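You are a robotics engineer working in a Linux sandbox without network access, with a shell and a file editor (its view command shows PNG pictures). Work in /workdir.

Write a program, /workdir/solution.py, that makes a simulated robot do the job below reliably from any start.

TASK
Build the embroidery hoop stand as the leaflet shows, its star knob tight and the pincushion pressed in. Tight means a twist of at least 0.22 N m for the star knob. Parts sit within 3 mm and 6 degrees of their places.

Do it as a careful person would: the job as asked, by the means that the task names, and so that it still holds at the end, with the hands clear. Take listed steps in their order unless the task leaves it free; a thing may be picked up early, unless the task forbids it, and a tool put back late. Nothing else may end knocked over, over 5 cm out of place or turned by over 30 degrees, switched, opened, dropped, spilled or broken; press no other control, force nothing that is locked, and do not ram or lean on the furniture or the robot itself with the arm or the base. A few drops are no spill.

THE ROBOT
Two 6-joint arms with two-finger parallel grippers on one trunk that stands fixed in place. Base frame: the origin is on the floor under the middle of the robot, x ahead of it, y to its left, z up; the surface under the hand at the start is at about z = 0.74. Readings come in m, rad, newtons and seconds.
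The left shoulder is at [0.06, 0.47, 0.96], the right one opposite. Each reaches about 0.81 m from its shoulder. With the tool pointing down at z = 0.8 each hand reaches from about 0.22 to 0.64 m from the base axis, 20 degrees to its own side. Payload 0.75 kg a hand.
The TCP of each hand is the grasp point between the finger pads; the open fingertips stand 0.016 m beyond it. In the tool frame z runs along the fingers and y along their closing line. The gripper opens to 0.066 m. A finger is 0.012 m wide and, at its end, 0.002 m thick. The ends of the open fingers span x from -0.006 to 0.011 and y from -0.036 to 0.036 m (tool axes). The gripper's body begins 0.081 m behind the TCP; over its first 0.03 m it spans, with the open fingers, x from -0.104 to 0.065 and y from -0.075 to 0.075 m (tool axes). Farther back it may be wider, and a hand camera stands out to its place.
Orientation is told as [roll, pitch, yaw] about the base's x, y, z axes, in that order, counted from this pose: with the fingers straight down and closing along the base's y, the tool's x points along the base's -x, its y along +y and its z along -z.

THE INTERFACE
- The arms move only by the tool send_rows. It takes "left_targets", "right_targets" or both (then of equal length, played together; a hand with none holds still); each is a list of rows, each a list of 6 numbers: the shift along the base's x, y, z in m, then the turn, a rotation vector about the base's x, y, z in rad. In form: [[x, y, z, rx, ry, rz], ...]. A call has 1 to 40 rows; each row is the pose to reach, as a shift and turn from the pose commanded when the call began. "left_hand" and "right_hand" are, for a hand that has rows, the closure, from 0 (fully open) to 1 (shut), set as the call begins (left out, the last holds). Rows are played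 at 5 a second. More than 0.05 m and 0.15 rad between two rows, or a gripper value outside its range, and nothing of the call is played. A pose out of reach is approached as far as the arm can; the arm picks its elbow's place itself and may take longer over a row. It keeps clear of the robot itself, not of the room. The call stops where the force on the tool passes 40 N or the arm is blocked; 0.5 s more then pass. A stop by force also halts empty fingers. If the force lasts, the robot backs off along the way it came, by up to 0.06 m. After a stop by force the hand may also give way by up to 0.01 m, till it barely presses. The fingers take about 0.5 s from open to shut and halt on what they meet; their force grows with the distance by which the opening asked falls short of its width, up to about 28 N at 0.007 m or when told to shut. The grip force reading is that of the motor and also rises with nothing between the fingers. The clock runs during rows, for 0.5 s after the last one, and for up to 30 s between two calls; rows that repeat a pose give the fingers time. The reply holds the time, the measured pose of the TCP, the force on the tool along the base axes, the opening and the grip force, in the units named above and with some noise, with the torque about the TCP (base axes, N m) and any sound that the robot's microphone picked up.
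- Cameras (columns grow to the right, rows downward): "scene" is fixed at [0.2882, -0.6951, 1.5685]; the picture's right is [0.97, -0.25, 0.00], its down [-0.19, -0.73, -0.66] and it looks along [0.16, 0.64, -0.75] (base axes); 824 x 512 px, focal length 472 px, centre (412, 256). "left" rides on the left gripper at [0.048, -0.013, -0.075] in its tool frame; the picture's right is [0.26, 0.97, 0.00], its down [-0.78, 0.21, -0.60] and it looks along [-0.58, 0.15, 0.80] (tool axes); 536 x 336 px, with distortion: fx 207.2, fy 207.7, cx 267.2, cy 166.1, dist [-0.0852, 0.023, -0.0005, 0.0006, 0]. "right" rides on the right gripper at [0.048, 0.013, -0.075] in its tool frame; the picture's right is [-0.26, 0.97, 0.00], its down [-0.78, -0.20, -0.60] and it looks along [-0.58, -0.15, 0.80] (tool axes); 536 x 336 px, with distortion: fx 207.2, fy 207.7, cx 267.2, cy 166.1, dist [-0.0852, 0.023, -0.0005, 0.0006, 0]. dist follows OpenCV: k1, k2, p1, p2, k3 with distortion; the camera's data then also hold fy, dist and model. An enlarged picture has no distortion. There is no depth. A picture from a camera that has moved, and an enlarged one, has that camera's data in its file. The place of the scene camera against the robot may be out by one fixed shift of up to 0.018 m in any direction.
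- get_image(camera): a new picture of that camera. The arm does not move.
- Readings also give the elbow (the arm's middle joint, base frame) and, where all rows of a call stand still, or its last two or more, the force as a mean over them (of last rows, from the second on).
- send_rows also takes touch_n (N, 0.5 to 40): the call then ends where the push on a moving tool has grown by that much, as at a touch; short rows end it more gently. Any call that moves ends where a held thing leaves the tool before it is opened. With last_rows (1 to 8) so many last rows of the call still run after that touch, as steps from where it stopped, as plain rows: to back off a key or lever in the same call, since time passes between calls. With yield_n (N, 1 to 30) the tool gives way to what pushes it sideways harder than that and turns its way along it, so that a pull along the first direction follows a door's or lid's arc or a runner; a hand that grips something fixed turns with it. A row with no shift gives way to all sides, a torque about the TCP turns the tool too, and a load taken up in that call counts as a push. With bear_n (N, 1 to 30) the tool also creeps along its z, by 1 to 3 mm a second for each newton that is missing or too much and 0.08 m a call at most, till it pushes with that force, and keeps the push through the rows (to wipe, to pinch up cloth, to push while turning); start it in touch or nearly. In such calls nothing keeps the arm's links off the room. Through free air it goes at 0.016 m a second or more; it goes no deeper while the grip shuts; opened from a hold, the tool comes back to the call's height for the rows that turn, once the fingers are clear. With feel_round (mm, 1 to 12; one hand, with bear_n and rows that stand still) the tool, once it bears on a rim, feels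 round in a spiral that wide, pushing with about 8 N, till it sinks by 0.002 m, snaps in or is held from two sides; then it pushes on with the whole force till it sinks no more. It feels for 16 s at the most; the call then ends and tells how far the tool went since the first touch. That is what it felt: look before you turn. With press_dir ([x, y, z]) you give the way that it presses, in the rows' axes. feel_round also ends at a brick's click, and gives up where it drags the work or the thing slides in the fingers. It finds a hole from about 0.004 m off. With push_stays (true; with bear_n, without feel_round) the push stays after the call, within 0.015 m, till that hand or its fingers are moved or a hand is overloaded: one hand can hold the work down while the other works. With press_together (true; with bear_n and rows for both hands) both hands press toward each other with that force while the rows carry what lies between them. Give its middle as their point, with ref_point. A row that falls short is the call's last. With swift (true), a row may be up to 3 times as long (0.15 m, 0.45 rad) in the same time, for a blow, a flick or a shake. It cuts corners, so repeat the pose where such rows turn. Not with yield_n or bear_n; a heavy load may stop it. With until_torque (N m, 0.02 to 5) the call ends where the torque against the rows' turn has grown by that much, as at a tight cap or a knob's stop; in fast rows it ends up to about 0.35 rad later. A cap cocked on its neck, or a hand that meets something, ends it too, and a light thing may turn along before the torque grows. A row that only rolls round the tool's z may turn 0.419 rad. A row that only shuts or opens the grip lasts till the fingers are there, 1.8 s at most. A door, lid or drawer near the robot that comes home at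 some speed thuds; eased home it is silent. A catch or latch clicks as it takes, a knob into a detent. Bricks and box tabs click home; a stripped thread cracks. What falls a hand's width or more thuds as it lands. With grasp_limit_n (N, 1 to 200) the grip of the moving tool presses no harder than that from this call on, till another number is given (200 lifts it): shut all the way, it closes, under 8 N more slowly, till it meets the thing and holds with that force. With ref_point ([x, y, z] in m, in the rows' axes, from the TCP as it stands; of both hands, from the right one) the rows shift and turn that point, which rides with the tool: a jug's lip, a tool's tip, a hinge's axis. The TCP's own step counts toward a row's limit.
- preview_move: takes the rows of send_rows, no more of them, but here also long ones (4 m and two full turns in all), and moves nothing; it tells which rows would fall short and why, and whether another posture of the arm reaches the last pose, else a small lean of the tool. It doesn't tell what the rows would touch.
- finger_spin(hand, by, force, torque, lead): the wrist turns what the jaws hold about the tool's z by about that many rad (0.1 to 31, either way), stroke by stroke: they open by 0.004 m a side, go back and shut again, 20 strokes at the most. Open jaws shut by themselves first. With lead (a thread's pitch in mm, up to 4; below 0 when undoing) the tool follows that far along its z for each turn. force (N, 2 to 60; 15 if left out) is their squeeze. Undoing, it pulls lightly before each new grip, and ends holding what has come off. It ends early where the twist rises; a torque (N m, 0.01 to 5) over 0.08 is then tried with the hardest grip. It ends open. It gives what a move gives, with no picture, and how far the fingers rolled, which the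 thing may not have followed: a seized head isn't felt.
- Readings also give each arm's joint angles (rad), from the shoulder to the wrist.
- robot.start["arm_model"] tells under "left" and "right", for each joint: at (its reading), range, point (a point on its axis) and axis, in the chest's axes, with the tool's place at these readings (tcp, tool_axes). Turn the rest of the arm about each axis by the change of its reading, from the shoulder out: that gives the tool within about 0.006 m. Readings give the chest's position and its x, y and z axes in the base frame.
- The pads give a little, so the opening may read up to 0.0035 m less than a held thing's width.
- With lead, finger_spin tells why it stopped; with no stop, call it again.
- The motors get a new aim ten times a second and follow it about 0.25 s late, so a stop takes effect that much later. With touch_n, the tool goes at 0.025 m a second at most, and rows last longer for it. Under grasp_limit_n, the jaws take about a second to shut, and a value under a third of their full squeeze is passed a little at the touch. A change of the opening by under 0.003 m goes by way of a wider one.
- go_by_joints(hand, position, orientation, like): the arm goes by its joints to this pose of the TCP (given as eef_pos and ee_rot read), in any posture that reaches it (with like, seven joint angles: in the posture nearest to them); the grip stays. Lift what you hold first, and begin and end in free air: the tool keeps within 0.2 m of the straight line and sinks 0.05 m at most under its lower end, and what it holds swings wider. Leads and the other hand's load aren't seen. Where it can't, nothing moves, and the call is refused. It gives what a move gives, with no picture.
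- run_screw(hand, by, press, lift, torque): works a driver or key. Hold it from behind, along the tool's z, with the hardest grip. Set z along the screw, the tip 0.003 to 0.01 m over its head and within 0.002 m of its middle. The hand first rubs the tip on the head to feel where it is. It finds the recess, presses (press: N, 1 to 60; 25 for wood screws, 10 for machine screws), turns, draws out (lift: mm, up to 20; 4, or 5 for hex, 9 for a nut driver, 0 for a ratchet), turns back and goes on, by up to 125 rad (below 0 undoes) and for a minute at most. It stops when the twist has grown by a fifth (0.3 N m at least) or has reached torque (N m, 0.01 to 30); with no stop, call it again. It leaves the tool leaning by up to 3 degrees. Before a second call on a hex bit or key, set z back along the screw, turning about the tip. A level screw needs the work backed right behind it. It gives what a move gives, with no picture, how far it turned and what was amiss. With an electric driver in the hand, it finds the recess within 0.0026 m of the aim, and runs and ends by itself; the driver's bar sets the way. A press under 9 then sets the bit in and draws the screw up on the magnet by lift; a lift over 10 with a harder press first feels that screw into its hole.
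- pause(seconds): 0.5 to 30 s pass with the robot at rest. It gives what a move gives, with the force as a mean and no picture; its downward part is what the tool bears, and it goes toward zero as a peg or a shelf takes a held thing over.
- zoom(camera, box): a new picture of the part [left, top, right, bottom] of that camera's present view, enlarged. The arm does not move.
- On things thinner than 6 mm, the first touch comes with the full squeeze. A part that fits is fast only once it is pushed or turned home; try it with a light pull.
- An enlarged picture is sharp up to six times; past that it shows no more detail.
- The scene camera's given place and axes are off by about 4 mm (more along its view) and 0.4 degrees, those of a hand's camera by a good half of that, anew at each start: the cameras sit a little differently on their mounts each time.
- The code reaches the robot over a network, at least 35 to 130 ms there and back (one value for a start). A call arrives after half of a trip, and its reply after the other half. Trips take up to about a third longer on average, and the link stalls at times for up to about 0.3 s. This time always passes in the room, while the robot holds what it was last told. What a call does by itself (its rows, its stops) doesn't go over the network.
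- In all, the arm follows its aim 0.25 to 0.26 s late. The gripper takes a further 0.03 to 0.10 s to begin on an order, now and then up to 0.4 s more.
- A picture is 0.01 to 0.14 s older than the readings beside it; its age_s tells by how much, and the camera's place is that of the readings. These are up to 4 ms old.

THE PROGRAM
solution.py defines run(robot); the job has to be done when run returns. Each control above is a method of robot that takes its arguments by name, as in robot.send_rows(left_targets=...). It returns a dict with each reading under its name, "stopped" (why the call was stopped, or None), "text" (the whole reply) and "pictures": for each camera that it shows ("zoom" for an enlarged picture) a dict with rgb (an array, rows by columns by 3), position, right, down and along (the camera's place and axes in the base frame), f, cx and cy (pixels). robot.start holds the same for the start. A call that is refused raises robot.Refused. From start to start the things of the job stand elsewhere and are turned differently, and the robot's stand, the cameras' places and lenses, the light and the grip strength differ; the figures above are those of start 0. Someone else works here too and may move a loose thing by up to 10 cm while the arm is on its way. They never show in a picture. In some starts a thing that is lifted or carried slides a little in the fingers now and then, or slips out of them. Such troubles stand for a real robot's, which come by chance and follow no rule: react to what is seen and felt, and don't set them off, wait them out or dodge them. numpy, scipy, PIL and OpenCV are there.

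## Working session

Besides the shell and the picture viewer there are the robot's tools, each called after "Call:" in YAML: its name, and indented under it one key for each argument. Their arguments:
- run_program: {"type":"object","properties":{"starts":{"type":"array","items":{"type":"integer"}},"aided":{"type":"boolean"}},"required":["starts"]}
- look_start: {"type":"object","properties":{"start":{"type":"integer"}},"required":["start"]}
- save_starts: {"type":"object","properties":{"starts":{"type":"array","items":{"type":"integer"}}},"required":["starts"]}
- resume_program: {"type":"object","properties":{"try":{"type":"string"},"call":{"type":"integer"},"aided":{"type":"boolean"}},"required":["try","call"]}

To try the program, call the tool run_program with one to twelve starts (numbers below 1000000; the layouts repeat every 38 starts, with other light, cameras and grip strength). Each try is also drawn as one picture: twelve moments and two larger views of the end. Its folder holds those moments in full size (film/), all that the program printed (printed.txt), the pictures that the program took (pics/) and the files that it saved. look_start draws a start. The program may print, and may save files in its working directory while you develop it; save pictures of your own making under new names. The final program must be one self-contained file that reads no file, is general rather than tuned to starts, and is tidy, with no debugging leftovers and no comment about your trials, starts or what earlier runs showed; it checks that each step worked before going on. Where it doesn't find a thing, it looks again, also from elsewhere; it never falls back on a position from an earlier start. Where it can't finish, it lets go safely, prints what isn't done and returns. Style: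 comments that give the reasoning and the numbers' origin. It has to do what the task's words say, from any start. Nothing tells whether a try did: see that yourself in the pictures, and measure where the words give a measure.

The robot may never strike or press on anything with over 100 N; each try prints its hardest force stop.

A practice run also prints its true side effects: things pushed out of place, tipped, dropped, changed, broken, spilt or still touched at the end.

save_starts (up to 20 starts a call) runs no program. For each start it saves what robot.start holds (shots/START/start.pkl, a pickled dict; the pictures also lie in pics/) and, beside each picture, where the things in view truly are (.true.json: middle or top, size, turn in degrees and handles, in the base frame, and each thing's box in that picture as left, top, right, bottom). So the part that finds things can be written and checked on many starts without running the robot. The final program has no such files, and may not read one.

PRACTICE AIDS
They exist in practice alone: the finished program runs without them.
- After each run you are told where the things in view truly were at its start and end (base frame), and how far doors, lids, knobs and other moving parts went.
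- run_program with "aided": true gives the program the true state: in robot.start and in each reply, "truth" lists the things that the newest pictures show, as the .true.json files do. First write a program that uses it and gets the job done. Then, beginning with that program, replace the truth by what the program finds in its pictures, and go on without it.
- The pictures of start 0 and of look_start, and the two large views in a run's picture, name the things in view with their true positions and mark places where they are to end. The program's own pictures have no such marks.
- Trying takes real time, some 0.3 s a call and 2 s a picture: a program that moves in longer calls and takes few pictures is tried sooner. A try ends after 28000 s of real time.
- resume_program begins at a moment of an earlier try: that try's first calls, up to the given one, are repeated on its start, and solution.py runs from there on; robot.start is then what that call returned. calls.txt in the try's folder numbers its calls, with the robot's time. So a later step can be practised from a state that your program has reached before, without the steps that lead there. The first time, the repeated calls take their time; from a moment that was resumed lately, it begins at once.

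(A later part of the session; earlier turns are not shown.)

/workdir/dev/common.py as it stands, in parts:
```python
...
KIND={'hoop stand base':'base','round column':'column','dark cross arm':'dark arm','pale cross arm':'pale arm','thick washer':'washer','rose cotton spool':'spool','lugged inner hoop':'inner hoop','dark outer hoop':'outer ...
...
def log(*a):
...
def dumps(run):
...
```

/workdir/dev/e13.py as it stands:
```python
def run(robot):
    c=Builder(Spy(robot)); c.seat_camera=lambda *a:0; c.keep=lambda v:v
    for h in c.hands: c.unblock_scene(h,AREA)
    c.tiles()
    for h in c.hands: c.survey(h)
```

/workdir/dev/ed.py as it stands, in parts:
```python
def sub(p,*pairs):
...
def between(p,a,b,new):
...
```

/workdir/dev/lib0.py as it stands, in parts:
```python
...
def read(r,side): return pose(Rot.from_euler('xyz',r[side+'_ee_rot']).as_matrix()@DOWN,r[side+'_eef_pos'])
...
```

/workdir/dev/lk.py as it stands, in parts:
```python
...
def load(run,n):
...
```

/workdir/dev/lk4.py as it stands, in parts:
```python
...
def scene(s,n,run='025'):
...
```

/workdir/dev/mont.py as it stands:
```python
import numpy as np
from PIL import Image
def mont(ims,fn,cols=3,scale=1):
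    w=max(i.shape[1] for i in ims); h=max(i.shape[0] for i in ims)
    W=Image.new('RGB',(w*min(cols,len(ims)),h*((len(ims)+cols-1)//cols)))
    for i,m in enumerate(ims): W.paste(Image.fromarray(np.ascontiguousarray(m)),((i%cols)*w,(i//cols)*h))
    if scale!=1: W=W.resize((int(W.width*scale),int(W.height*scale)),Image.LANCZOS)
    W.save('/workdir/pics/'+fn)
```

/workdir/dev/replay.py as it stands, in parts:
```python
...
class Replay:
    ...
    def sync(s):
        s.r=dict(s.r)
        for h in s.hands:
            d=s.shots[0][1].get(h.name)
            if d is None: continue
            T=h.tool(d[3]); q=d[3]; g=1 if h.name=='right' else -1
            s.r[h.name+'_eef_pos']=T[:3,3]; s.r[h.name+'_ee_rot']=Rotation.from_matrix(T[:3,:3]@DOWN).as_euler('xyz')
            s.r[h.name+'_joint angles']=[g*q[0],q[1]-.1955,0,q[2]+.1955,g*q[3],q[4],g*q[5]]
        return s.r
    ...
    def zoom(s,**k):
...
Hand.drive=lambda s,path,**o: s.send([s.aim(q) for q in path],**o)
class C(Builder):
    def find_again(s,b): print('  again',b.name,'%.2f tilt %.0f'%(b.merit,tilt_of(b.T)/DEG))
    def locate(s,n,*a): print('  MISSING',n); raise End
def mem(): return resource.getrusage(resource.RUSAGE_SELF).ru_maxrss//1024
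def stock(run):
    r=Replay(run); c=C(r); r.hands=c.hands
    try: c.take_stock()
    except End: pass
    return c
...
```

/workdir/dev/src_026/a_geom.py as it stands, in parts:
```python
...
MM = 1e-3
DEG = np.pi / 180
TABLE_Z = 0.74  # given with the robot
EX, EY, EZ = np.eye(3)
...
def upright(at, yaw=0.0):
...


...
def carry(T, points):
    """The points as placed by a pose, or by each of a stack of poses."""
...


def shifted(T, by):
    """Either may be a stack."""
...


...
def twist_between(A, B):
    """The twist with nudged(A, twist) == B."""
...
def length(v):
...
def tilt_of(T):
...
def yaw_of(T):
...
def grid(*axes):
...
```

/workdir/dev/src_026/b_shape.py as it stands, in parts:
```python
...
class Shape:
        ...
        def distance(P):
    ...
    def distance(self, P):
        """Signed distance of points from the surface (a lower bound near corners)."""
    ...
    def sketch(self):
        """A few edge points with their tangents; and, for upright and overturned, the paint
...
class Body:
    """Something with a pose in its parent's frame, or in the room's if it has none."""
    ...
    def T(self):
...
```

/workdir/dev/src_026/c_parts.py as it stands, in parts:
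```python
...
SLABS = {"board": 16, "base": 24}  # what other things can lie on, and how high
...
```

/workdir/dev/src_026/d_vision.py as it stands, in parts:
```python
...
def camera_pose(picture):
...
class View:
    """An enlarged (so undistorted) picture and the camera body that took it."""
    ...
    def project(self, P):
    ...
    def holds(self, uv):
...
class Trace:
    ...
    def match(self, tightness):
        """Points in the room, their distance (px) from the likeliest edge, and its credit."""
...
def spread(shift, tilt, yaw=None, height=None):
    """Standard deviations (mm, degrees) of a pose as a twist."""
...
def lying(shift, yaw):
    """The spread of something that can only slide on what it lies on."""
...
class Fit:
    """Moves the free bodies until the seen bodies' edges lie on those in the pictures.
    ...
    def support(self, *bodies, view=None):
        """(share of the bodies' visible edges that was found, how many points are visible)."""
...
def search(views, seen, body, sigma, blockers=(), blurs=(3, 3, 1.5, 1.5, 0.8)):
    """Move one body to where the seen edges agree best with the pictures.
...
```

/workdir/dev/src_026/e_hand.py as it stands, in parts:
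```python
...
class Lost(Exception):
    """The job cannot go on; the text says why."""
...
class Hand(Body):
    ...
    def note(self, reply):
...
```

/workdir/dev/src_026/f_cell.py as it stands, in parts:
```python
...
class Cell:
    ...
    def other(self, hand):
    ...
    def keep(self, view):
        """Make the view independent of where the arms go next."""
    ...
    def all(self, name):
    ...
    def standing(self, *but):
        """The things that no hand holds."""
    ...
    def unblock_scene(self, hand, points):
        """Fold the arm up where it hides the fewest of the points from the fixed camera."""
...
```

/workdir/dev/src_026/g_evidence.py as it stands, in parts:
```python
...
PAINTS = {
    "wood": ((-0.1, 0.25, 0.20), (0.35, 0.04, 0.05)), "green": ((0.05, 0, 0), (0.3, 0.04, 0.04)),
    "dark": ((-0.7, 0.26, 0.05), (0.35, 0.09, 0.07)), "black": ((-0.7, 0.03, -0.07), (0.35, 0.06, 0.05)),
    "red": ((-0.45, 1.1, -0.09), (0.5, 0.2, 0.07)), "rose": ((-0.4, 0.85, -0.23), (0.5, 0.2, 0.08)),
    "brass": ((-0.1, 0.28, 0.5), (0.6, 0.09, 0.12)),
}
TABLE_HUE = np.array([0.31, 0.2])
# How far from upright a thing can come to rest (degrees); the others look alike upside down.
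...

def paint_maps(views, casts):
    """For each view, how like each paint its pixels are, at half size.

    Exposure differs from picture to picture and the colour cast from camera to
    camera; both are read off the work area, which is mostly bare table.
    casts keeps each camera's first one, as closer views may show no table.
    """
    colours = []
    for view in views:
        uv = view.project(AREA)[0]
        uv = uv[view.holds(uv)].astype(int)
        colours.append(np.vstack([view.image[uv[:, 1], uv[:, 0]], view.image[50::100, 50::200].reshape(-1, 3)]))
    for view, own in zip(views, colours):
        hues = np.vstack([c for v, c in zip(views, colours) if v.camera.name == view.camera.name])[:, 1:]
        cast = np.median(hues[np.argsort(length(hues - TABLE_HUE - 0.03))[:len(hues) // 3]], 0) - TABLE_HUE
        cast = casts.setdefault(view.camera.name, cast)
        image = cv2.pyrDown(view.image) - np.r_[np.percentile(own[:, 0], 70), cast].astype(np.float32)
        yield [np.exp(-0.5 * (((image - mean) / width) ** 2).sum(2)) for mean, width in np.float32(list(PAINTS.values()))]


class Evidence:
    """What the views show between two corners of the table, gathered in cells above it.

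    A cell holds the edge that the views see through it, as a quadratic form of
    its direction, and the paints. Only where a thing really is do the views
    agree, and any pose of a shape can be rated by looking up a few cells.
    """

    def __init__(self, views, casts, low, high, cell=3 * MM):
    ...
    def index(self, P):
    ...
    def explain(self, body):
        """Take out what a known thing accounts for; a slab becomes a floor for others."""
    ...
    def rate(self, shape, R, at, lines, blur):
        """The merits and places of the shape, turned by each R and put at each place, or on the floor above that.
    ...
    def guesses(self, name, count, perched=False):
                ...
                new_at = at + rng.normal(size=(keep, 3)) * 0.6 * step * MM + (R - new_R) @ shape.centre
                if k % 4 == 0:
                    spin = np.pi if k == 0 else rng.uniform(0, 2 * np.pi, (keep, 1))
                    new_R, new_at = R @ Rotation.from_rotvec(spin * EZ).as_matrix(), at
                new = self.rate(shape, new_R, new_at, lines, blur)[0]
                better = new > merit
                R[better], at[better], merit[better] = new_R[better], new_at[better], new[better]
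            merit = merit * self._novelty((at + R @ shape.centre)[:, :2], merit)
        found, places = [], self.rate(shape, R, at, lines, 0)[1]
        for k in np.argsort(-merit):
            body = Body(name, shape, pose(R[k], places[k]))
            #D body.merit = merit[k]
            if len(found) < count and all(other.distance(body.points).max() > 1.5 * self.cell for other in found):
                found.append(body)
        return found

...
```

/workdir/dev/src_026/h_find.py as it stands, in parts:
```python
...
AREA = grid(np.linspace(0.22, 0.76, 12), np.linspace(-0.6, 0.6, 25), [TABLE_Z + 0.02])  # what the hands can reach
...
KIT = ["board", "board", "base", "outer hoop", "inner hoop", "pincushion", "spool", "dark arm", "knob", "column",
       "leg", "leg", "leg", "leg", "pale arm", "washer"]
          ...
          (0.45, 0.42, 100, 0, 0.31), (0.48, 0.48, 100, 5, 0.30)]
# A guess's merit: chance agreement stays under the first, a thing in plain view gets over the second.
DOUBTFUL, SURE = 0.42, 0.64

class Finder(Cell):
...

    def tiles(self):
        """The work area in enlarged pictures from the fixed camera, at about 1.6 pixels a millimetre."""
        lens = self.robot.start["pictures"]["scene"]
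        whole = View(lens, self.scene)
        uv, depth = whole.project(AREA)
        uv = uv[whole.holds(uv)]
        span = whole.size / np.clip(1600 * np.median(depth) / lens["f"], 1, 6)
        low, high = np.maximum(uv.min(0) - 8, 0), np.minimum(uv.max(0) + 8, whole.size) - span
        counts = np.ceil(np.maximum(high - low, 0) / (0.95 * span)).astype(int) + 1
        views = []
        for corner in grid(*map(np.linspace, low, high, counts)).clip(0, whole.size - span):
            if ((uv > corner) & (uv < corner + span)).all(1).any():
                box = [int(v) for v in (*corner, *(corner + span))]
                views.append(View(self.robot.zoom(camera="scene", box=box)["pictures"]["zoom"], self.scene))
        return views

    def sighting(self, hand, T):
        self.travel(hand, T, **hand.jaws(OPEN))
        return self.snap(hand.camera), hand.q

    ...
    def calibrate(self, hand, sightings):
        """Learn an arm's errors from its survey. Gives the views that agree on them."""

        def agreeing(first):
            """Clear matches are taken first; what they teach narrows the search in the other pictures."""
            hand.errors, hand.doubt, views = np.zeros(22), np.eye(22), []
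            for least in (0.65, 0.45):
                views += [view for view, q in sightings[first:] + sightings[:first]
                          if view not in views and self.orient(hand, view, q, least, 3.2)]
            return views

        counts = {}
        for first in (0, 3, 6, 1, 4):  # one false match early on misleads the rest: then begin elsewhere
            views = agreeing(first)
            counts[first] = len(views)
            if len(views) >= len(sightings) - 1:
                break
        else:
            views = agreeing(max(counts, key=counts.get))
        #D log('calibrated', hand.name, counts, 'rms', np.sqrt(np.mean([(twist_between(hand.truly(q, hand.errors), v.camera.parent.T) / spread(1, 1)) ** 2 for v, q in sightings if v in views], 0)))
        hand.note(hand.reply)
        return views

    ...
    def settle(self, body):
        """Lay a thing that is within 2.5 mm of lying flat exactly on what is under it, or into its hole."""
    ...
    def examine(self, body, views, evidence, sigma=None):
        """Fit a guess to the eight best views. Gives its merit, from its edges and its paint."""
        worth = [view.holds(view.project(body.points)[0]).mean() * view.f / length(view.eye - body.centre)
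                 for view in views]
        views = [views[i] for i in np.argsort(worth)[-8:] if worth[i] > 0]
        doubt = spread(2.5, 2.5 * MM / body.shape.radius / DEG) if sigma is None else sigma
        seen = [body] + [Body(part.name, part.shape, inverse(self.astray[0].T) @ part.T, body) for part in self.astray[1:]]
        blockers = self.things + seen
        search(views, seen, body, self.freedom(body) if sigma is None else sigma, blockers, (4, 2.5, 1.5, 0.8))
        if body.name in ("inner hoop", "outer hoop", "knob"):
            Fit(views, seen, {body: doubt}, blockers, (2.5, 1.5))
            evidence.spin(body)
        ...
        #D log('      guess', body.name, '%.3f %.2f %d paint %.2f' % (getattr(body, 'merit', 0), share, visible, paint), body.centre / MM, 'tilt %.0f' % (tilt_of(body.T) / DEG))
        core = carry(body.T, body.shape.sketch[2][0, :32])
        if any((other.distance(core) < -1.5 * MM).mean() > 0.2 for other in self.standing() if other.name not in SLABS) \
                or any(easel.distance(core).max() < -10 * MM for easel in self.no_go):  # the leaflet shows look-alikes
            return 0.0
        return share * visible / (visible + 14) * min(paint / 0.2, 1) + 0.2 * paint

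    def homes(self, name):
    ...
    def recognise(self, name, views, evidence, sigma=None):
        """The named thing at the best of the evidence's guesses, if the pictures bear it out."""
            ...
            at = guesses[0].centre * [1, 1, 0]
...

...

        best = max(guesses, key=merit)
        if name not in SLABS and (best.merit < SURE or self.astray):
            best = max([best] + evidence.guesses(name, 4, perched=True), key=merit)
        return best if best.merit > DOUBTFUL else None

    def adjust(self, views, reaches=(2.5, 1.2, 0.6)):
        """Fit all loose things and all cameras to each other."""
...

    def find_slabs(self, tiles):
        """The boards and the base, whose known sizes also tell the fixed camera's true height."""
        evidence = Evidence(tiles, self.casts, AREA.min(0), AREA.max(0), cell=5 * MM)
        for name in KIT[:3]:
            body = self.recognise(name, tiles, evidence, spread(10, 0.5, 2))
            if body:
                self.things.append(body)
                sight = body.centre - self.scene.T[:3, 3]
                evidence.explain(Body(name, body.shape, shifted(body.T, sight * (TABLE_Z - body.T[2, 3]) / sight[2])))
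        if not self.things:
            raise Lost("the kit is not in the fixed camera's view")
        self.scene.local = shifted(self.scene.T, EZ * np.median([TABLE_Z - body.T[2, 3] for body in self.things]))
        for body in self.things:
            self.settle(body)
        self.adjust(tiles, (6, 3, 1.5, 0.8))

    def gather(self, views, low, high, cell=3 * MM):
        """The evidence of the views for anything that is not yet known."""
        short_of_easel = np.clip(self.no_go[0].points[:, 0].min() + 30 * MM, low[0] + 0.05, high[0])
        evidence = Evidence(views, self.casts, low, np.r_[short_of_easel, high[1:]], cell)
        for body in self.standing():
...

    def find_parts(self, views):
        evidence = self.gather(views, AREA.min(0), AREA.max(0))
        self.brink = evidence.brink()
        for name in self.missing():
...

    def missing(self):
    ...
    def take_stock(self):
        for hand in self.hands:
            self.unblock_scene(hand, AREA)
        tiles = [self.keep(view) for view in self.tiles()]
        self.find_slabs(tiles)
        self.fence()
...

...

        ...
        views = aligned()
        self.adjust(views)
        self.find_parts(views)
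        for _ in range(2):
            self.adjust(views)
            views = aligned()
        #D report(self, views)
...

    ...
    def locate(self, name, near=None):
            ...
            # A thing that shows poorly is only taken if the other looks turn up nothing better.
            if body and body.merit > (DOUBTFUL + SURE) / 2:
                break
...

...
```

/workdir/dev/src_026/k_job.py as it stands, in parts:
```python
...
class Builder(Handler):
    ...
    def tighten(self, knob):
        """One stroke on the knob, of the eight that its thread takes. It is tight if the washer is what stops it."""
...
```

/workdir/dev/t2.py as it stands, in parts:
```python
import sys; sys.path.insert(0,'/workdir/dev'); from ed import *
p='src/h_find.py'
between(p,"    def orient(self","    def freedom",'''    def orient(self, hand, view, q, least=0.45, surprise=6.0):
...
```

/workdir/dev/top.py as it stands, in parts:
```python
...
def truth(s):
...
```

```bash
cd /workdir; cd dev; cat > x.py <<'E'
from ed import *
between('src/g_evidence.py','def paint_maps','class Evidence','''def paint_maps(views, casts):
    """For each view, how like each paint its pixels are, at half size.

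    Exposure differs from picture to picture and the colour cast from camera to
    camera; both are read off the work area, which is mostly table and boards.
    casts keeps each camera's first one, as closer views may show neither.
    """
    colours = []
    for view in views:
        uv = view.project(AREA)[0]
        uv = uv[view.holds(uv)].astype(int)
        colours.append(np.vstack([view.image[uv[:, 1], uv[:, 0]], view.image[50::100, 50::200].reshape(-1, 3)]))
    for name in {view.camera.name for view in views} - set(casts):
        hues = np.vstack([own for view, own in zip(views, colours) if view.camera.name == name])[:, 1:]
        tries = grid(*[np.arange(-0.3, 0.35, 0.01)] * 2)
        boards, table = (np.exp(-(cdist(tries + hue, hues) / 0.04) ** 2).sum(1) for hue in (0, TABLE_HUE))
        casts[name] = tries[np.argmax(boards * table)]
    for view, own in zip(views, colours):
        image = cv2.pyrDown(view.image) - np.r_[np.percentile(own[:, 0], 70), casts[view.camera.name]].astype(np.float32)
        yield [np.exp(-0.5 * (((image - mean) / width) ** 2).sum(2)) for mean, width in np.float32(list(PAINTS.values()))]


''')
sub('src/g_evidence.py','TABLE_HUE = np.array([0.31, 0.2])','TABLE_HUE = np.array([0.3, 0.21])')
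between('src/h_find.py','    def find_slabs','    def gather','''    def find_slabs(self, tiles):
        """The boards and the base: first at any height, as their known sizes tell the fixed camera's, then on the table."""
        for sigma in (spread(10, 0.5, 2), lying(10, 2)):
            self.things = []
            evidence = Evidence(tiles, self.casts, AREA.min(0), AREA.max(0), cell=5 * MM)
            for name in KIT[:3]:
                body = self.recognise(name, tiles, evidence, sigma)
                if body:
                    self.things.append(body)
                    sight = body.centre - self.scene.T[:3, 3]
                    evidence.explain(Body(name, body.shape, shifted(body.T, sight * (TABLE_Z - body.T[2, 3]) / sight[2])))
            if not self.things:
                raise Lost("the kit is not in the fixed camera's view")
            #D log('slabs', *['%s %.2f %s' % (b.name, b.merit, (b.T[:3, 3] / MM).round()) for b in self.things])
            self.scene.local = shifted(self.scene.T, EZ * np.median([TABLE_Z - body.T[2, 3] for body in self.things]))
        for body in self.things:
            self.settle(body)
        self.adjust(tiles, (6, 3, 1.5, 0.8))

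''')
sub('src/h_find.py','''        core = carry(body.T, body.shape.sketch[2][0, :32])
        if any((other.distance(core) < -1.5 * MM).mean() > 0.2 for other in self.standing() if other.name not in SLABS) \\
                or any(easel.distance(core).max() < -10 * MM for easel in self.no_go):  # the leaflet shows look-alikes
            return 0.0
        return share * visible / (visible + 14) * min(paint / 0.2, 1) + 0.2 * paint
''','''        return self.has_room(body) * (share * visible / (visible + 14) * min(paint / 0.2, 1) + 0.2 * paint)

    def has_room(self, body):
        """Whether a guess lies outside the known things, and short of the leaflet with its look-alikes."""
        core = carry(body.T, body.shape.sketch[2][0, :32])
        if body.name in SLABS:  # its height may not be known yet
            return all(length((body.centre - other.centre)[:2]) > 0.14 for other in self.standing() if other.name in SLABS)
        return all((other.distance(core) < -1.5 * MM).mean() < 0.2 for other in self.standing() if other.name not in SLABS) \\
            and all(easel.distance(core).max() > -10 * MM for easel in self.no_go)
''')
E
PYTHONPATH=. python x.py; cat > rp2.py <<'E'
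from replay import *
import top,common,__main__
CAL=[]
def lg(*a):
    if a[0]=='calibrated': CAL.append('%s %d %.1f/%.2f'%(a[1][0],max(a[2].values()),length(a[4][:3]),length(a[4][3:])))
    if '-v' in sys.argv: print(*a)
common.log=lg
def report(c,views):
    tr=[t for t in top.truth(ST) if t['name'] in KIND]
    for d in dumps(RUN):
        if d[0]=='truth' and d[2]<60: tr+=[dict(name=n,centre=p,tilt=k) for n,p,y,k in d[3]]
    m=(c.things[2].centre-[t for t in tr if KIND[t['name']]==c.things[2].name][0]['centre'])*[1,1,0]; out=[]
    near=[min([t for t in tr if KIND[t['name']]==b.name],key=lambda t:length(b.centre-m-t['centre'])) for b in c.things]
    A=np.array([b.centre for b in c.things]); B=np.array([t['centre'] for t in near]); a,b=A@[1,1j,0],B@[1,1j,0]
    rot=(b[0]-b[1])/(a[0]-a[1]); e=(a-a[:2].mean())*rot/abs(rot)-(b-b[:2].mean()); E=length(np.c_[e.real,e.imag,(A-B)[:,2]*[x.name!='board' for x in c.things]])/MM
    for b,t,e in zip(c.things,near,E):
        if b.merit<SURE or e>2.5+4*(t['tilt']>3) or abs(tilt_of(b.T)/DEG-t['tilt'])>4: out.append('%s %.2f e%.0f tilt %.0f/%d'%(b.name,b.merit,e,tilt_of(b.T)/DEG,t['tilt']))
    print(ST,*CAL[-2:],'brink',(c.brink*1000).round(),'MISSING %s'%c.missing() if c.missing() else '','; '.join(out),flush=True); raise End
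common.report=report
for RUN in sys.argv[1:]:
    if RUN!='-v':
        ST=int(RUN.split('start')[1])
        try: stock(RUN)
        except Exception as e: print(ST,'EXC',repr(e))
E
cat > rp.sh <<'E'
cd /workdir/runs; L=${@:-$(ls -d 030_start* 026_start* 025_start* | grep -v 026_start47)}; cd ../dev
echo $L | OMP_NUM_THREADS=1 xargs -n 2 -P 2 python rp2.py
E
time timeout 570 sh rp.sh 026_start42 026_start46 $(cd ../runs; ls -d 030_start*)
```

```text
116 EXC IndexError('list index out of range')
119 EXC IndexError('list index out of range')
121 EXC IndexError('list index out of range')
125 EXC IndexError('list index out of range')
126 EXC IndexError('list index out of range')
127 EXC IndexError('list index out of range')
42 l 8 1.8/0.37 r 8 0.6/0.13 brink [310.   0.]  board 0.79 e17 tilt 0/0; board 0.64 e17 tilt 0/0; base 0.82 e22 tilt 0/0; outer hoop 0.85 e15 tilt 0/0; inner hoop 0.74 e35 tilt 0/0; pincushion 0.88 e15 tilt 0/0; spool 0.77 e27 tilt 0/0; dark arm 0.69 e34 tilt 0/0; knob 0.85 e24 tilt 0/0; column 0.81 e24 tilt 0/0; leg 0.78 e22 tilt 0/0; leg 0.78 e21 tilt 0/0; leg 0.76 e21 tilt 0/0; leg 0.69 e21 tilt 0/0; pale arm 0.66 e34 tilt 0/0; washer 0.77 e16 tilt 0/0
47 EXC IndexError('list index out of range')
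79 EXC IndexError('list index out of range')
80 EXC IndexError('list index out of range')
88 EXC IndexError('list index out of range')
91 EXC IndexError('list index out of range')
95 EXC IndexError('list index out of range')
46 l 8 1.0/0.17 r 8 1.0/0.19 brink [336.   5.]  spool 0.71 e1 tilt 7/0
real	1m43.802s
user	3m22.828s
sys	0m1.502s
```

```bash
cd /workdir/dev; sed -i 's/            d=s.shots\[0\]\[1\].get(h.name)/            d=s.shots[0][1].get(h.name) if s.shots else None/' replay.py; cat > sl.py <<'E'
from replay import *
import top,common
def slabs(run):
    r=Replay(run); c=C(r); r.hands=c.hands
    for h in c.hands: c.unblock_scene(h,AREA)
    tiles=[c.keep(v) for v in c.tiles()]; c.find_slabs(tiles); return c,tiles
if __name__=='__main__':
  for run in sys.argv[1:]:
    if run=='-v': continue
    ST=int(run.split('start')[1]); c,tiles=slabs(run)
    tr=[t for t in top.truth(ST) if t['name'] in KIND]
    for d in dumps(run):
        if d[0]=='truth' and d[2]<60: tr+=[dict(name=n,centre=p,tilt=k) for n,p,y,k in d[3]]
    f=Fit(tiles,c.things,{},c.things,(.8,))
    print(ST,c.casts['scene'],*['%s %.2f/%d %s'%(b.name,*f.support(b),min(((b.centre-t['centre'])[:2]*1000 for t in tr if KIND[t['name']]==b.name),key=length).round()) for b in c.things],(twist_between(camera_pose(c.robot.start['pictures']['scene']),c.scene.T)/spread(1,1)).round(1),flush=True)
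    if '-v' in sys.argv:
        ims=[]
        for v in tiles:
            m=v.rgb.copy(); m[v.covered>0]//=2
            for t in f.traces:
                if t.view is v:
                    P,g,cr=t.match(.6)
                    for (a,b),k in zip(v.project(P)[0],cr): cv2.circle(m,(int(a),int(b)),3,(0,255,0) if k>.4 else (0,120,255),-1)
            ims.append(cv2.resize(m,(480,300),interpolation=cv2.INTER_AREA))
        mont(ims[:6],'a.png',3)
E
OMP_NUM_THREADS=1 python sl.py 026_start42 -v | cut -c1-200 | awk '/guess/&&NR%3!=1{next}{print}'
```

```text
      guess board 0.258 0.74 459 paint 0.63 [ 509.18 -356.07  747.15] tilt 1
      guess board 0.132 0.41 491 paint 0.52 [ 470.75 -332.08  760.84] tilt 0
      guess board 0.203 0.74 459 paint 0.00 [ 509.14 -356.1   747.21] tilt 0
      guess board 0.127 0.75 340 paint 0.39 [514.51 207.15 739.9 ] tilt 1
      guess base 0.106 0.76 717 paint 0.51 [532.1  -75.02 787.81] tilt 0
      guess base 0.087 0.76 717 paint 0.51 [532.13 -74.98 787.78] tilt 0
slabs board 0.85 [ 509. -356.  739.] board 0.79 [515. 207. 732.] base 0.85 [532. -75. 741.]
      guess board 0.146 0.68 459 paint 0.62 [ 509.24 -356.07  748.03] tilt 0
      guess board 0.128 0.46 503 paint 0.50 [ 457.35 -356.06  747.99] tilt 0
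      guess board 0.136 0.57 358 paint 0.47 [535.17 226.65 747.99] tilt 0
      guess board 0.127 0.17 379 paint 0.48 [535.73 134.26 748.01] tilt 0
      guess base 0.100 0.72 717 paint 0.51 [533.55 -73.05 786.91] tilt 0
      guess base 0.086 0.22 710 paint 0.47 [536.46 -28.15 786.9 ] tilt 0
slabs board 0.79 [ 509. -356.  740.] board 0.64 [535. 227. 740.] base 0.82 [534. -73. 740.]
42 [-0.03  0.08] board 0.74/460 [ 13. -12.] board 0.51/348 [45. 22.] base 0.75/719 [ 14. -11.] [ 2.8  0.8  3.9 -0.   0.4 -0.1]
```

View /workdir/pics/a.png

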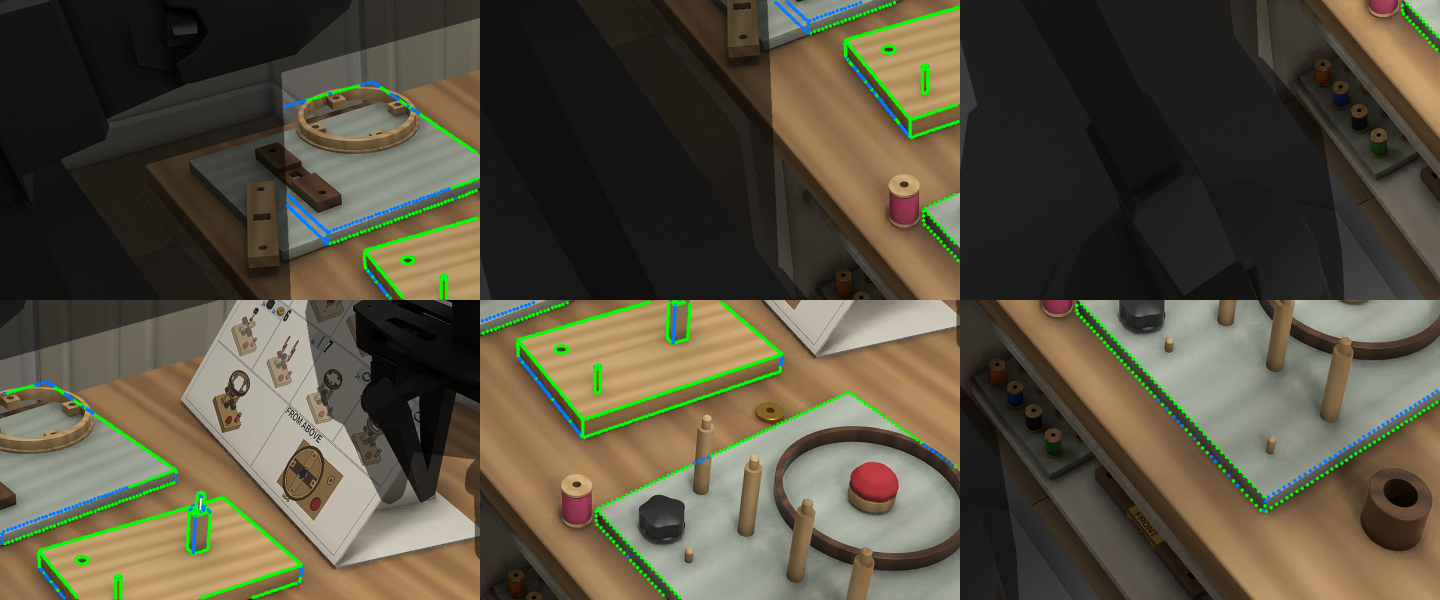

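```bash
cd /workdir/dev; cat > x.py <<'E'
from ed import *
between('src/h_find.py','    def find_slabs','    def gather','''    def find_slabs(self, tiles):
        """The boards and the base, whose known sizes also tell the fixed camera's true height."""
        eye = self.scene.T[:3, 3]

        def lowered(body, height):
            """Where the body would look the same if it lay at this height."""
            sight = body.T[:3, 3] - eye
            return upright((eye + sight * (height - eye[2]) / sight[2]) * [1, 1, 0] + TABLE_Z * EZ, yaw_of(body.T))

        evidence = Evidence(tiles, self.casts, AREA.min(0), AREA.max(0), cell=5 * MM)
        for name in KIT[:3]:
            body = self.recognise(name, tiles, evidence, spread(10, 0.5, 2))
            if body:
                self.things.append(body)
                evidence.explain(Body(name, body.shape, lowered(body, TABLE_Z)))
        if not self.things:
            raise Lost("the kit is not in the fixed camera's view")
        #D log('slabs', *['%s %.2f %s' % (b.name, b.merit, (b.T[:3, 3] / MM).round()) for b in self.things])
        table = np.median([body.T[2, 3] for body in self.things])
        self.scene.local = shifted(self.scene.T, (TABLE_Z - table) * EZ)
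        for body in self.things:
            body.local = lowered(body, table)
            search(tiles, [body], body, lying(4, 1), self.things, (4, 2.5, 1.5))
        self.adjust(tiles, (3, 1.5, 0.8))

''')
sub('src/h_find.py','''        best = max(guesses, key=merit)
''','''        best = max(guesses, key=merit)
        if name == "board":  # turned crosswise into one of its corners, it still fits with two sides
            best = max([best] + [Body(name, best.shape, best.T @ upright(at * MM, np.pi / 2))
                                 for at in grid([-30, 30], [-30, 30], [0])], key=merit)
''')
sub('src/g_evidence.py','''            if len(found) < count and all(other.distance(body.points).max() > 1.5 * self.cell for other in found):''','''            if len(found) < count and all(other.distance(body.points).max() > apart for other in found):''',
'''        found, places = [], self.rate(shape, R, at, lines, 0)[1]
''','''        found, places, apart = [], self.rate(shape, R, at, lines, 0)[1], (4 if name in SLABS else 1.5) * self.cell
''')
E
PYTHONPATH=. python x.py; cd ../runs; L=$(ls -d 030_start* 026_start* 025_start* 024_start* 023_start*| grep -v 026_start47); cd ../dev; time (echo $L | OMP_NUM_THREADS=1 xargs -n 4 -P 2 python sl.py | sed 's/\. / /g; s/\.\]/]/g; s/  */ /g; s/0\././g; s/board/b/g')
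```

```text
13 [.03 .08] b .84/385 [3 5] b .74/454 [4 2] base .77/649 [4 4] [ 1.6 -1.7 6.2 .1 .2 .1]
0 [-.05 .05] b .75/519 [ 5 -16] b .73/379 [ 9 -16] base .75/535 [ 7 -16] [-1.3 -.8 5.7 0 -.1 0 ]
17 [-.01 .08] b .73/416 [0 1] b .69/461 [-4 4] base .70/457 [-2 3] [ .3 2.7 14.5 -.2 .1 .2]
1 [-.09 .04] b .67/572 [-7 10] b .73/356 [-9 9] base .76/792 [-9 10] [-2.1 -1.6 14.8 -0 -.3 .1]
2 [0 .05] b .76/595 [-11 -1] b .75/415 [-12 1] base .71/816 [-12 -0] [ 1.3 -.5 -1.5 .1 .3 -.1]
11 [.03 .07] b .69/298 [ 15 -10] b .56/329 [13 -4] base .70/471 [14 -5] [-.7 1.3 2.4 .2 0 0 ]
3 [-.03 .06] b .73/421 [ 6 -8] b .75/487 [ 6 -4] base .73/399 [ 6 -6] [ 2.4 -1.4 9.3 0 .2 .1]
12 [-.12 0 ] b .72/434 [32 5] b .68/353 [23 9] base .79/428 [27 9] [ 7.5 -1.7 5.9 -.2 .5 .4]
15 [-.01 .05] b .73/601 [11 17] b .65/445 [14 17] base .70/749 [11 17] [-.1 -1.1 5.8 .1 0 -0 ]
5 [-.05 .05] b .76/811 [6 9] b .62/576 [6 9] base .72/897 [ 5 10] [ 3.6 -.5 1.6 .1 .7 -.3]
16 [-.05 .02] b .83/520 [2 3] b .81/374 [3 4] base .81/647 [2 4] [ 1.5 -.4 -2 .1 .3 -.1]
6 [.03 .08] b .78/561 [-8 5] b .74/462 [-6 5] base .68/582 [-7 5] [-.6 -3.4 13.1 .2 .1 -.2]
4 [-.04 .04] b .78/374 [-13 -10] b .78/423 [-13 -11] base .78/675 [-13 -12] [-.7 -4.2 2.6 .3 -.1 -0 ]
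10 [.02 .09] b .78/629 [-3 15] b .69/363 [-3 15] base .54/739 [-4 15] [ .8 1.4 9.3 -.1 .1 -.1]
7 [-.01 .05] b .79/359 [ 3 17] b .69/712 [ 0 17] base .76/818 [ 1 17] [-.3 .4 9.2 -.2 -0 0 ]
14 [-.03 .09] b .77/303 [ 1 16] b .58/296 [-1 37] base .77/295 [-0 16] [-1.5 1.6 6.8 -.3 -.4 .3]
8 [-.04 .05] b .67/529 [11 6] b .53/418 [12 4] base .76/746 [11 4] [-2.9 3.1 9.9 -.1 -.3 -.1]
43 [0 .09] b .77/545 [-3 9] b .65/346 [-9 10] base .71/655 [-6 10] [-1.5 -1.5 7.5 .1 -.2 0 ]
9 [-.03 .03] b .69/560 [ 13 -10] b .75/373 [ 12 -10] base .77/759 [ 12 -10] [ 0 -1.1 12.1 -.1 .3 -.1]
45 [-.03 .06] b .76/823 [-13 -4] b .73/525 [-11 1] base .71/764 [-12 -3] [-2.6 -2.8 3.9 0 -.3 .2]
39 [.02 .05] b .74/555 [-16 5] b .75/310 [-20 5] base .74/729 [-19 5] [-1.6 -4.1 2.1 .3 -.1 -0 ]
49 [-.04 .03] b .66/364 [ 9 10] b .54/361 [10 14] base .72/389 [ 9 10] [-.2 -1.8 5.9 .2 .1 -.1]
41 [-.03 .06] b .76/463 [1 6] b .65/455 [7 5] base .70/450 [4 6] [-1.7 3.9 13.1 -.2 .1 .2]
50 [-.02 .1 ] b .77/754 [ 1 -11] b .64/536 [ -0 -10] base .78/648 [ -0 -10] [-0 -1.4 4.6 .1 .1 -.1]
52 [-.01 .07] b .77/361 [ 7 -1] b .51/346 [ 5 -0] base .76/607 [ 6 -1] [-1.5 -.2 9.1 -.1 -.3 .1]
42 [-.03 .08] b .74/459 [ 14 -11] b .74/338 [ 17 -11] base .75/718 [ 15 -11] [ 2.8 2 4.6 -.1 .4 -.2]
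54 [-.04 .05] b .79/605 [33 -6] b .79/411 [39 -6] base .79/670 [35 -6] [ 1.5 1.1 2.3 0 .3 -.2]
44 [.01 .05] b .82/460 [-2 -2] b .74/398 [-4 -2] base .71/658 [-2 -2] [ .7 4.6 1.7 -.3 -.3 .2]
38 [-.03 .06] b .70/551 [ 6 19] b .72/362 [ 6 20] base .73/629 [ 5 20] [-.1 -1 4.6 .1 .1 -.1]
46 [-.03 .07] b .70/520 [-6 -8] b .59/410 [-7 -6] base .67/474 [-7 -7] [ 2.9 1.9 17.1 -.3 .5 -.2]
40 [-.02 .03] b .66/327 [ 8 19] b .70/367 [12 21] base .74/565 [10 19] [-1.1 1.6 13.8 -.2 -.1 .1]
48 [0 .04] b .82/452 [11 16] b .73/371 [10 16] base .77/627 [10 16] [-.8 2.3 7.7 -.2 -.1 0 ]
51 [-.01 .04] b .78/263 [-16 -1] b .70/325 [-15 -4] base .74/500 [-15 -4] [-.9 1.4 1.6 -.1 -.2 -.1]
125 [.04 .08] b .72/575 [15 17] b .59/508 [12 17] base .81/729 [13 16] [-.8 -.6 1.9 .1 -.1 -.1]
116 [-.04 -.01] b .77/504 [12 -5] b .69/514 [12 -1] base .79/657 [12 -4] [ 5.6 .2 2.7 -0 .7 -.3]
126 [0 .05] b .71/420 [-3 14] b .64/482 [-1 11] base .82/546 [-3 11] [-2.3 -.2 12.5 .1 -.2 -.1]
119 [-.05 .04] b .71/620 [ 8 12] b .65/375 [ 6 12] base .66/687 [ 6 12] [-1.1 1.3 6.8 -.2 -.2 0 ]
127 [.02 .04] b .75/531 [ 7 -12] b .71/457 [ 4 -9] base .69/554 [ 5 -13] [-1.3 -5.5 22.9 .5 -.2 -.2]
121 [-.01 .06] b .77/418 [-18 -5] b .80/220 [-22 -5] base .55/390 [-20 -4] [ .3 2.1 2.8 -.1 -0 0 ]
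47 [.16 .16] b .68/611 [ 2 17] b .74/375 [-1 16] base .76/973 [-0 17] [-1.2 .2 1.3 -.3 -0 0 ]
79 [.03 .07] b .72/332 [ 4 -7] b .58/319 [ 5 -8] base .44/179 [ 50 -76] [ .9 1.3 -5.9 0 .2 -.1]
95 [-.02 .07] b .67/450 [ 8 -9] base .74/432 [ 9 -11] [ 3 -4 2 .3 .1 -.1]
80 [0 .06] b .83/327 [6 9] b .64/395 [ 6 10] base .78/993 [5 9] [-.9 -4 8.4 .4 -.2 -.1]
88 [-.06 .03] b .69/425 [ 17 -10] b .66/471 [15 -9] base .79/500 [15 -9] [-.7 2.2 12.4 -.1 .1 .1]
91 [-.06 .01] b .75/349 [18 4] b .69/364 [21 4] base .83/687 [19 4] [ 1.3 -5.8 8 .5 .2 .1]
real	1m47.513s
user	3m21.166s
sys	0m2.587s
```

```bash
cd /workdir/dev; ls -d ../runs/02[34]_start14; for r in 024_start14 030_start79 030_start95; do OMP_NUM_THREADS=1 python sl.py $r -v | grep "slabs"; cp ../pics/a.png ../pics/b_$r.png; done; python - <<'E'
from PIL import Image
import numpy as np
from mont import mont
mont([np.array(Image.open(f'/workdir/pics/b_{r}.png').resize((1080,450),Image.LANCZOS)) for r in ('024_start14','030_start79','030_start95')],'a.png',1)
E
```

```text
../runs/024_start14
slabs board 0.85 [ 484. -239.  742.] board 0.64 [496. 344. 733.] base 0.80 [546.  23. 732.]
slabs board 0.82 [ 486. -258.  749.] board 0.62 [490. 303. 745.] base 0.45 [568. -69. 752.]
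slabs board 0.77 [ 507. -230.  744.] base 0.82 [517.   5. 743.]
```

View /workdir/pics/a.png

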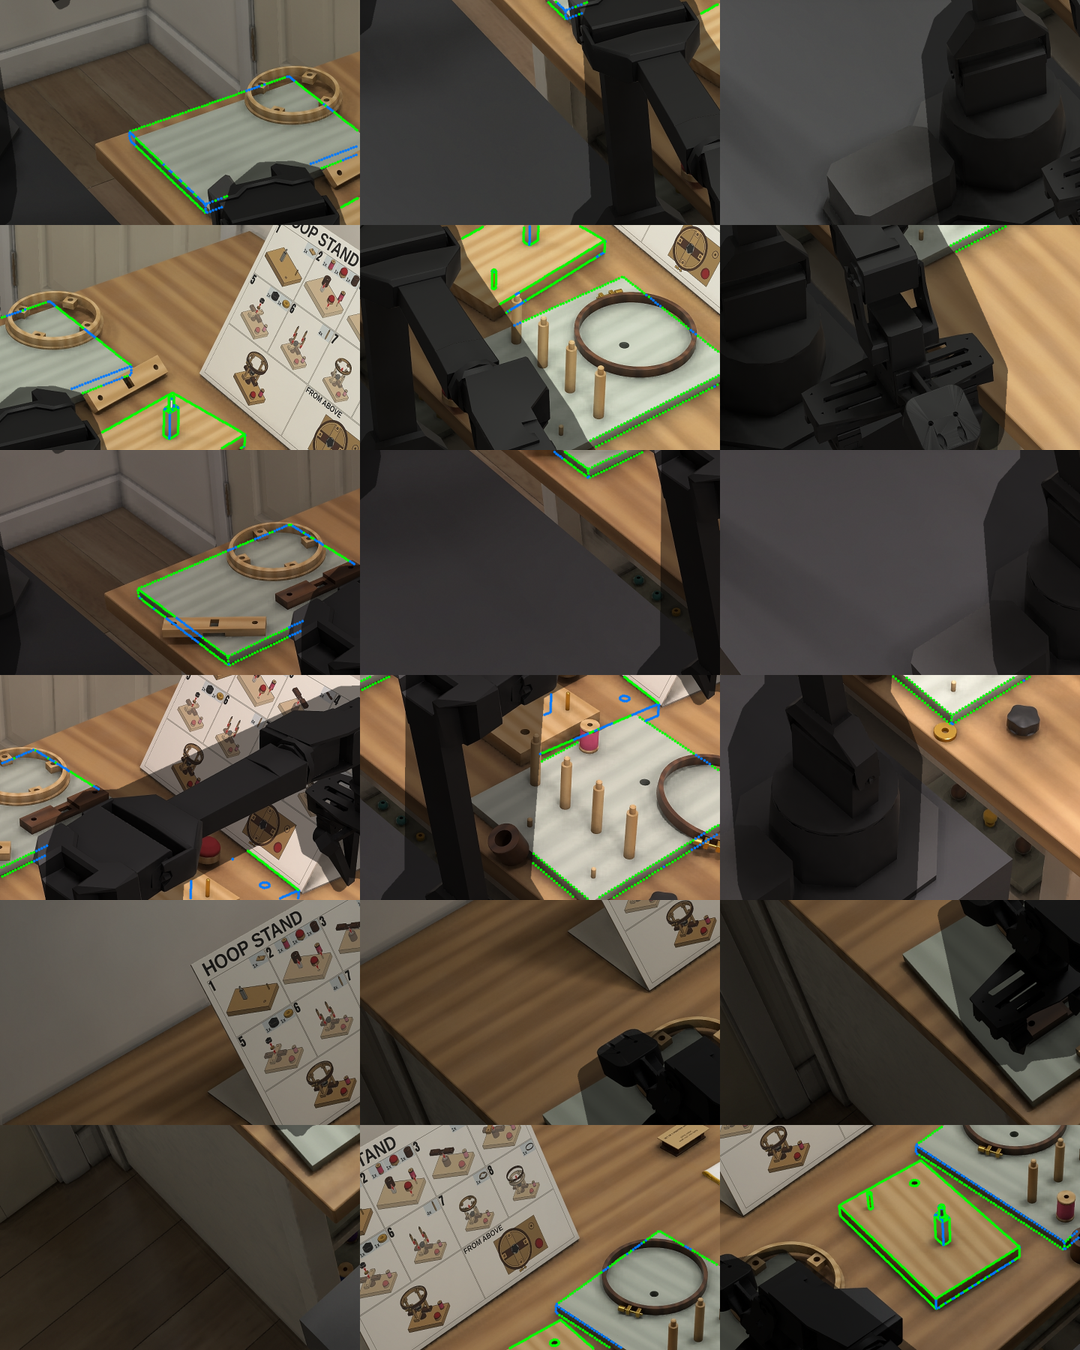

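```bash
cd /workdir/dev; cat > x.py <<'E'
from ed import *
between('src/h_find.py','    def tiles','    def sighting','''    def tiles(self, points):
        """The points in enlarged pictures from the fixed camera, at about 1.6 pixels a millimetre."""
        for hand in self.hands:
            self.unblock_scene(hand, points)
        lens = self.robot.start["pictures"]["scene"]
        whole = self.keep(View(lens, self.scene))
        uv, depth = whole.project(points)
        uv, views = uv[whole.holds(uv)], []
        span = whole.size / np.clip(1600 * np.median(depth) / lens["f"], 1, 6)
        corners = grid(*[np.linspace(0, room, 30) for room in whole.size - span])
        framed = ((uv > corners[:, None] + 4) & (uv < corners[:, None] + span - 4)).all(2)
        while framed.sum(1).max() > 3:
            best = framed.sum(1).argmax()
            framed, box = framed[:, ~framed[best]], [int(v) for v in (*corners[best], *(corners[best] + span))]
            views.append(self.keep(View(self.robot.zoom(camera="scene", box=box)["pictures"]["zoom"], self.scene)))
        return views

    def overview(self):
        """The work area from the fixed camera. An arm may hide some of it however it folds, so fold it two ways."""
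        views = self.tiles(AREA)
        unseen = AREA[~np.any([view.holds(view.project(AREA)[0]) for view in views] + [AREA[:, 0] < 0.3], 0)]
        return views + self.tiles(unseen) if len(unseen) > 6 else views

''')
sub('src/h_find.py','''        if name == "board":  # turned crosswise into one of its corners, it still fits with two sides
            best = max([best] + [Body(name, best.shape, best.T @ upright(at * MM, np.pi / 2))
                                 for at in grid([-30, 30], [-30, 30], [0])], key=merit)
''','''        if name == "board":  # slid along a side, or turned crosswise into a corner, it still fits with two sides
            best = max([best] + [Body(name, best.shape, best.T @ upright(at * MM, at[:2].all() * np.pi / 2))
                                 for at in grid([-26, 0, 26], [-26, 0, 26], [0])], key=merit)
''','''        for hand in self.hands:
            self.unblock_scene(hand, AREA)
        tiles = [self.keep(view) for view in self.tiles()]
''','''        tiles = self.overview()
''','''        self.adjust(views)
        self.find_parts(views)
        for _ in range(2):
            self.adjust(views)
''','''        self.adjust(views)
        for _ in range(2):
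            self.find_parts(views)
            self.adjust(views)
''','''        evidence = self.gather(views, AREA.min(0), AREA.max(0))
        self.brink''','''        """Look for all that is not yet known for sure, and for the table's edge."""
        self.things = [body for body in self.things if body.merit > SURE]
        evidence = self.gather(views, AREA.min(0), AREA.max(0))
        self.brink''','''            if body:
                self.things.append(body)
                evidence.explain(Body(''','''            if body and body.merit > LIKELY:
                self.things.append(body)
                evidence.explain(Body(''','''# A guess's merit: chance agreement stays under the first, a thing in plain view gets over the second.
DOUBTFUL, SURE = 0.42, 0.64''','''# A guess's merit: chance agreement mostly stays under the first, a thing in plain view gets over the last.
DOUBTFUL, LIKELY, SURE = 0.42, 0.53, 0.64''','body.merit > (DOUBTFUL + SURE) / 2','body.merit > LIKELY')
sub('dev/replay.py','''class C(Builder):
''','''class C(Builder):
    def overview(s):
        views=[]; r=s.robot; at=r.start['pictures']['scene']['position']
        while length(np.subtract(json.load(open(f'{r.dir}/pics/{r.files[0]:03d}_zoom.json'))['position'],at))<.01:
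            for h in s.hands: h.note(r.sync())
            views.append(s.keep(View(r.zoom()['pictures']['zoom'],s.scene)))
        return views
''')
sub('dev/sl.py','''    for h in c.hands: c.unblock_scene(h,AREA)
    tiles=[c.keep(v) for v in c.tiles()];''','''    tiles=c.overview();''')
sub('dev/rp2.py','''    m=(c.things[2]''','''    c.things.sort(key=lambda b:KIT.index(b.name)); m=(c.things[2]''')
E
PYTHONPATH=. python x.py; time timeout 575 sh rp.sh 024_start14 026_start42 030_start79 030_start95 030_start47 030_start116 030_start121 030_start119 030_start125 030_start126 030_start127 030_start80 030_start88 030_start91
```

```text
14 l 8 0.7/0.15 r 8 0.7/0.19 brink [294.  -5.]  pale arm 0.72 e1 tilt 45/41
79 l 8 1.1/0.18 r 8 0.6/0.12 brink [300.   0.]  
42 l 8 0.8/0.19 r 8 0.6/0.13 brink [310.  10.]  
95 l 8 1.4/0.18 r 8 0.5/0.14 brink [304.  10.]  
47 l 8 0.5/0.13 r 8 0.6/0.15 brink [294.  -5.]  
121 l 8 0.6/0.12 r 8 0.7/0.13 brink [276. -10.]  
116 l 8 1.5/0.20 r 8 0.6/0.10 brink [358. -10.]  
119 l 8 1.3/0.23 r 8 0.5/0.11 brink [304.   0.]  
125 l 8 0.8/0.15 r 8 1.1/0.19 brink [360.   5.]  pale arm 0.87 e1 tilt 6/0
127 l 8 0.9/0.17 r 8 0.8/0.15 brink [300.   5.]  
126 l 8 0.6/0.14 r 8 0.7/0.19 brink [244.   5.]  
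80 l 8 0.8/0.19 r 8 0.7/0.10 brink [300.   0.]  
88 l 8 0.6/0.11 r 8 0.4/0.11 brink [264.  -5.]  
91 l 8 0.7/0.12 r 8 0.6/0.15 brink [314. -10.]  
real	7m53.166s
user	14m1.438s
sys	0m5.558s
```

```bash
cd /workdir; cd dev; cat > yaw.py <<'E'
from common import *
import re
for run in sorted(os.path.basename(d) for p in sys.argv[1:] for d in glob.glob(f'/workdir/runs/{p}_start*')):
    L=open(f'/workdir/runs/{run}/log.txt').read(); hs=re.findall(r'head start (\S+).* t ([\d.]+)',L); tt=[float(x) for x in re.findall(r'== tighten.* t ([\d.]+)',L)]
    if not hs or not tt: continue
    ys=[]
    for d in dumps(run):
        if d[0]=='truth':
            k={KIND[n]:y for n,p,y,t in d[3]}
            if {'base','dark arm','pale arm'}<=set(k): ys.append((d[2],(k['dark arm']-k['base']+45)%90-45,(k['pale arm']-k['base']+45)%90-45))
    ys=np.array(ys); at=lambda a,b: ys[(ys[:,0]>a)&(ys[:,0]<b),1:].mean(0).round(1) if ((ys[:,0]>a)&(ys[:,0]<b)).any() else None
    print(run,'lack',hs[-1][0],'placed',at(float(hs[-1][1]),tt[0]-60),'first',at(tt[0]-20,tt[1]),'mid',at(tt[3],tt[-2]) if len(tt)>5 else 0,'before last',at(tt[-1]-1,tt[-1]+12),'after',at(tt[-1]+25,1e9),len(tt),re.findall(r'withstands (\S+)',open(f'/workdir/runs/{run}/printed.txt').read()))
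E
python yaw.py 024 025 026 2>&1 | grep -v Warn
```

```text
025_start39 lack 2.3 placed [2. 3.] first [2. 3.] mid [1.3 2.3] before last [1. 1.] after [ 0.6 -1. ] 8 ['0.30']
025_start41 lack 0.9 placed [2. 2.] first [2. 2.] mid [2. 2.] before last [2. 0.] after [ 0. -2.] 8 ['0.33']
025_start49 lack 2.8 placed [1. 2.] first [0.7 1.3] mid [0. 0.] before last [ 0. -1.] after [-2.1 -4. ] 8 ['0.33']
025_start50 lack 2.9 placed [0.5 2. ] first [1.  1.6] mid [1.  1.3] before last [ 0. -1.] after [-2. -3.] 8 ['0.34']
025_start52 lack 3.7 placed [0. 1.] first [0. 1.] mid [0. 1.] before last [0. 1.] after [-2.9 -3. ] 7 ['0.32']
025_start54 lack 1.8 placed [1. 2.] first [1. 3.] mid [1. 3.] before last [-1. -1.] after [-0.3 -1.3] 8 ['0.30']
026_start40 lack 1.7 placed [1. 2.] first [1. 2.] mid [1. 2.] before last None after [-1.  -2.2] 8 ['0.36']
026_start44 lack 1.7 placed [1. 2.] first [1. 2.] mid [0. 2.] before last [0. 1.] after [-2.9 -3. ] 8 ['0.36']
026_start48 lack 2.0 placed [1.  2.8] first [1. 2.] mid [1. 2.] before last [0. 0.] after [-1.4 -3.3] 8 ['0.35']
026_start51 lack 2.2 placed [0. 2.] first [0.6 2. ] mid [0. 2.] before last [0. 0.] after [-1.1 -2.3] 8 ['0.34']
```

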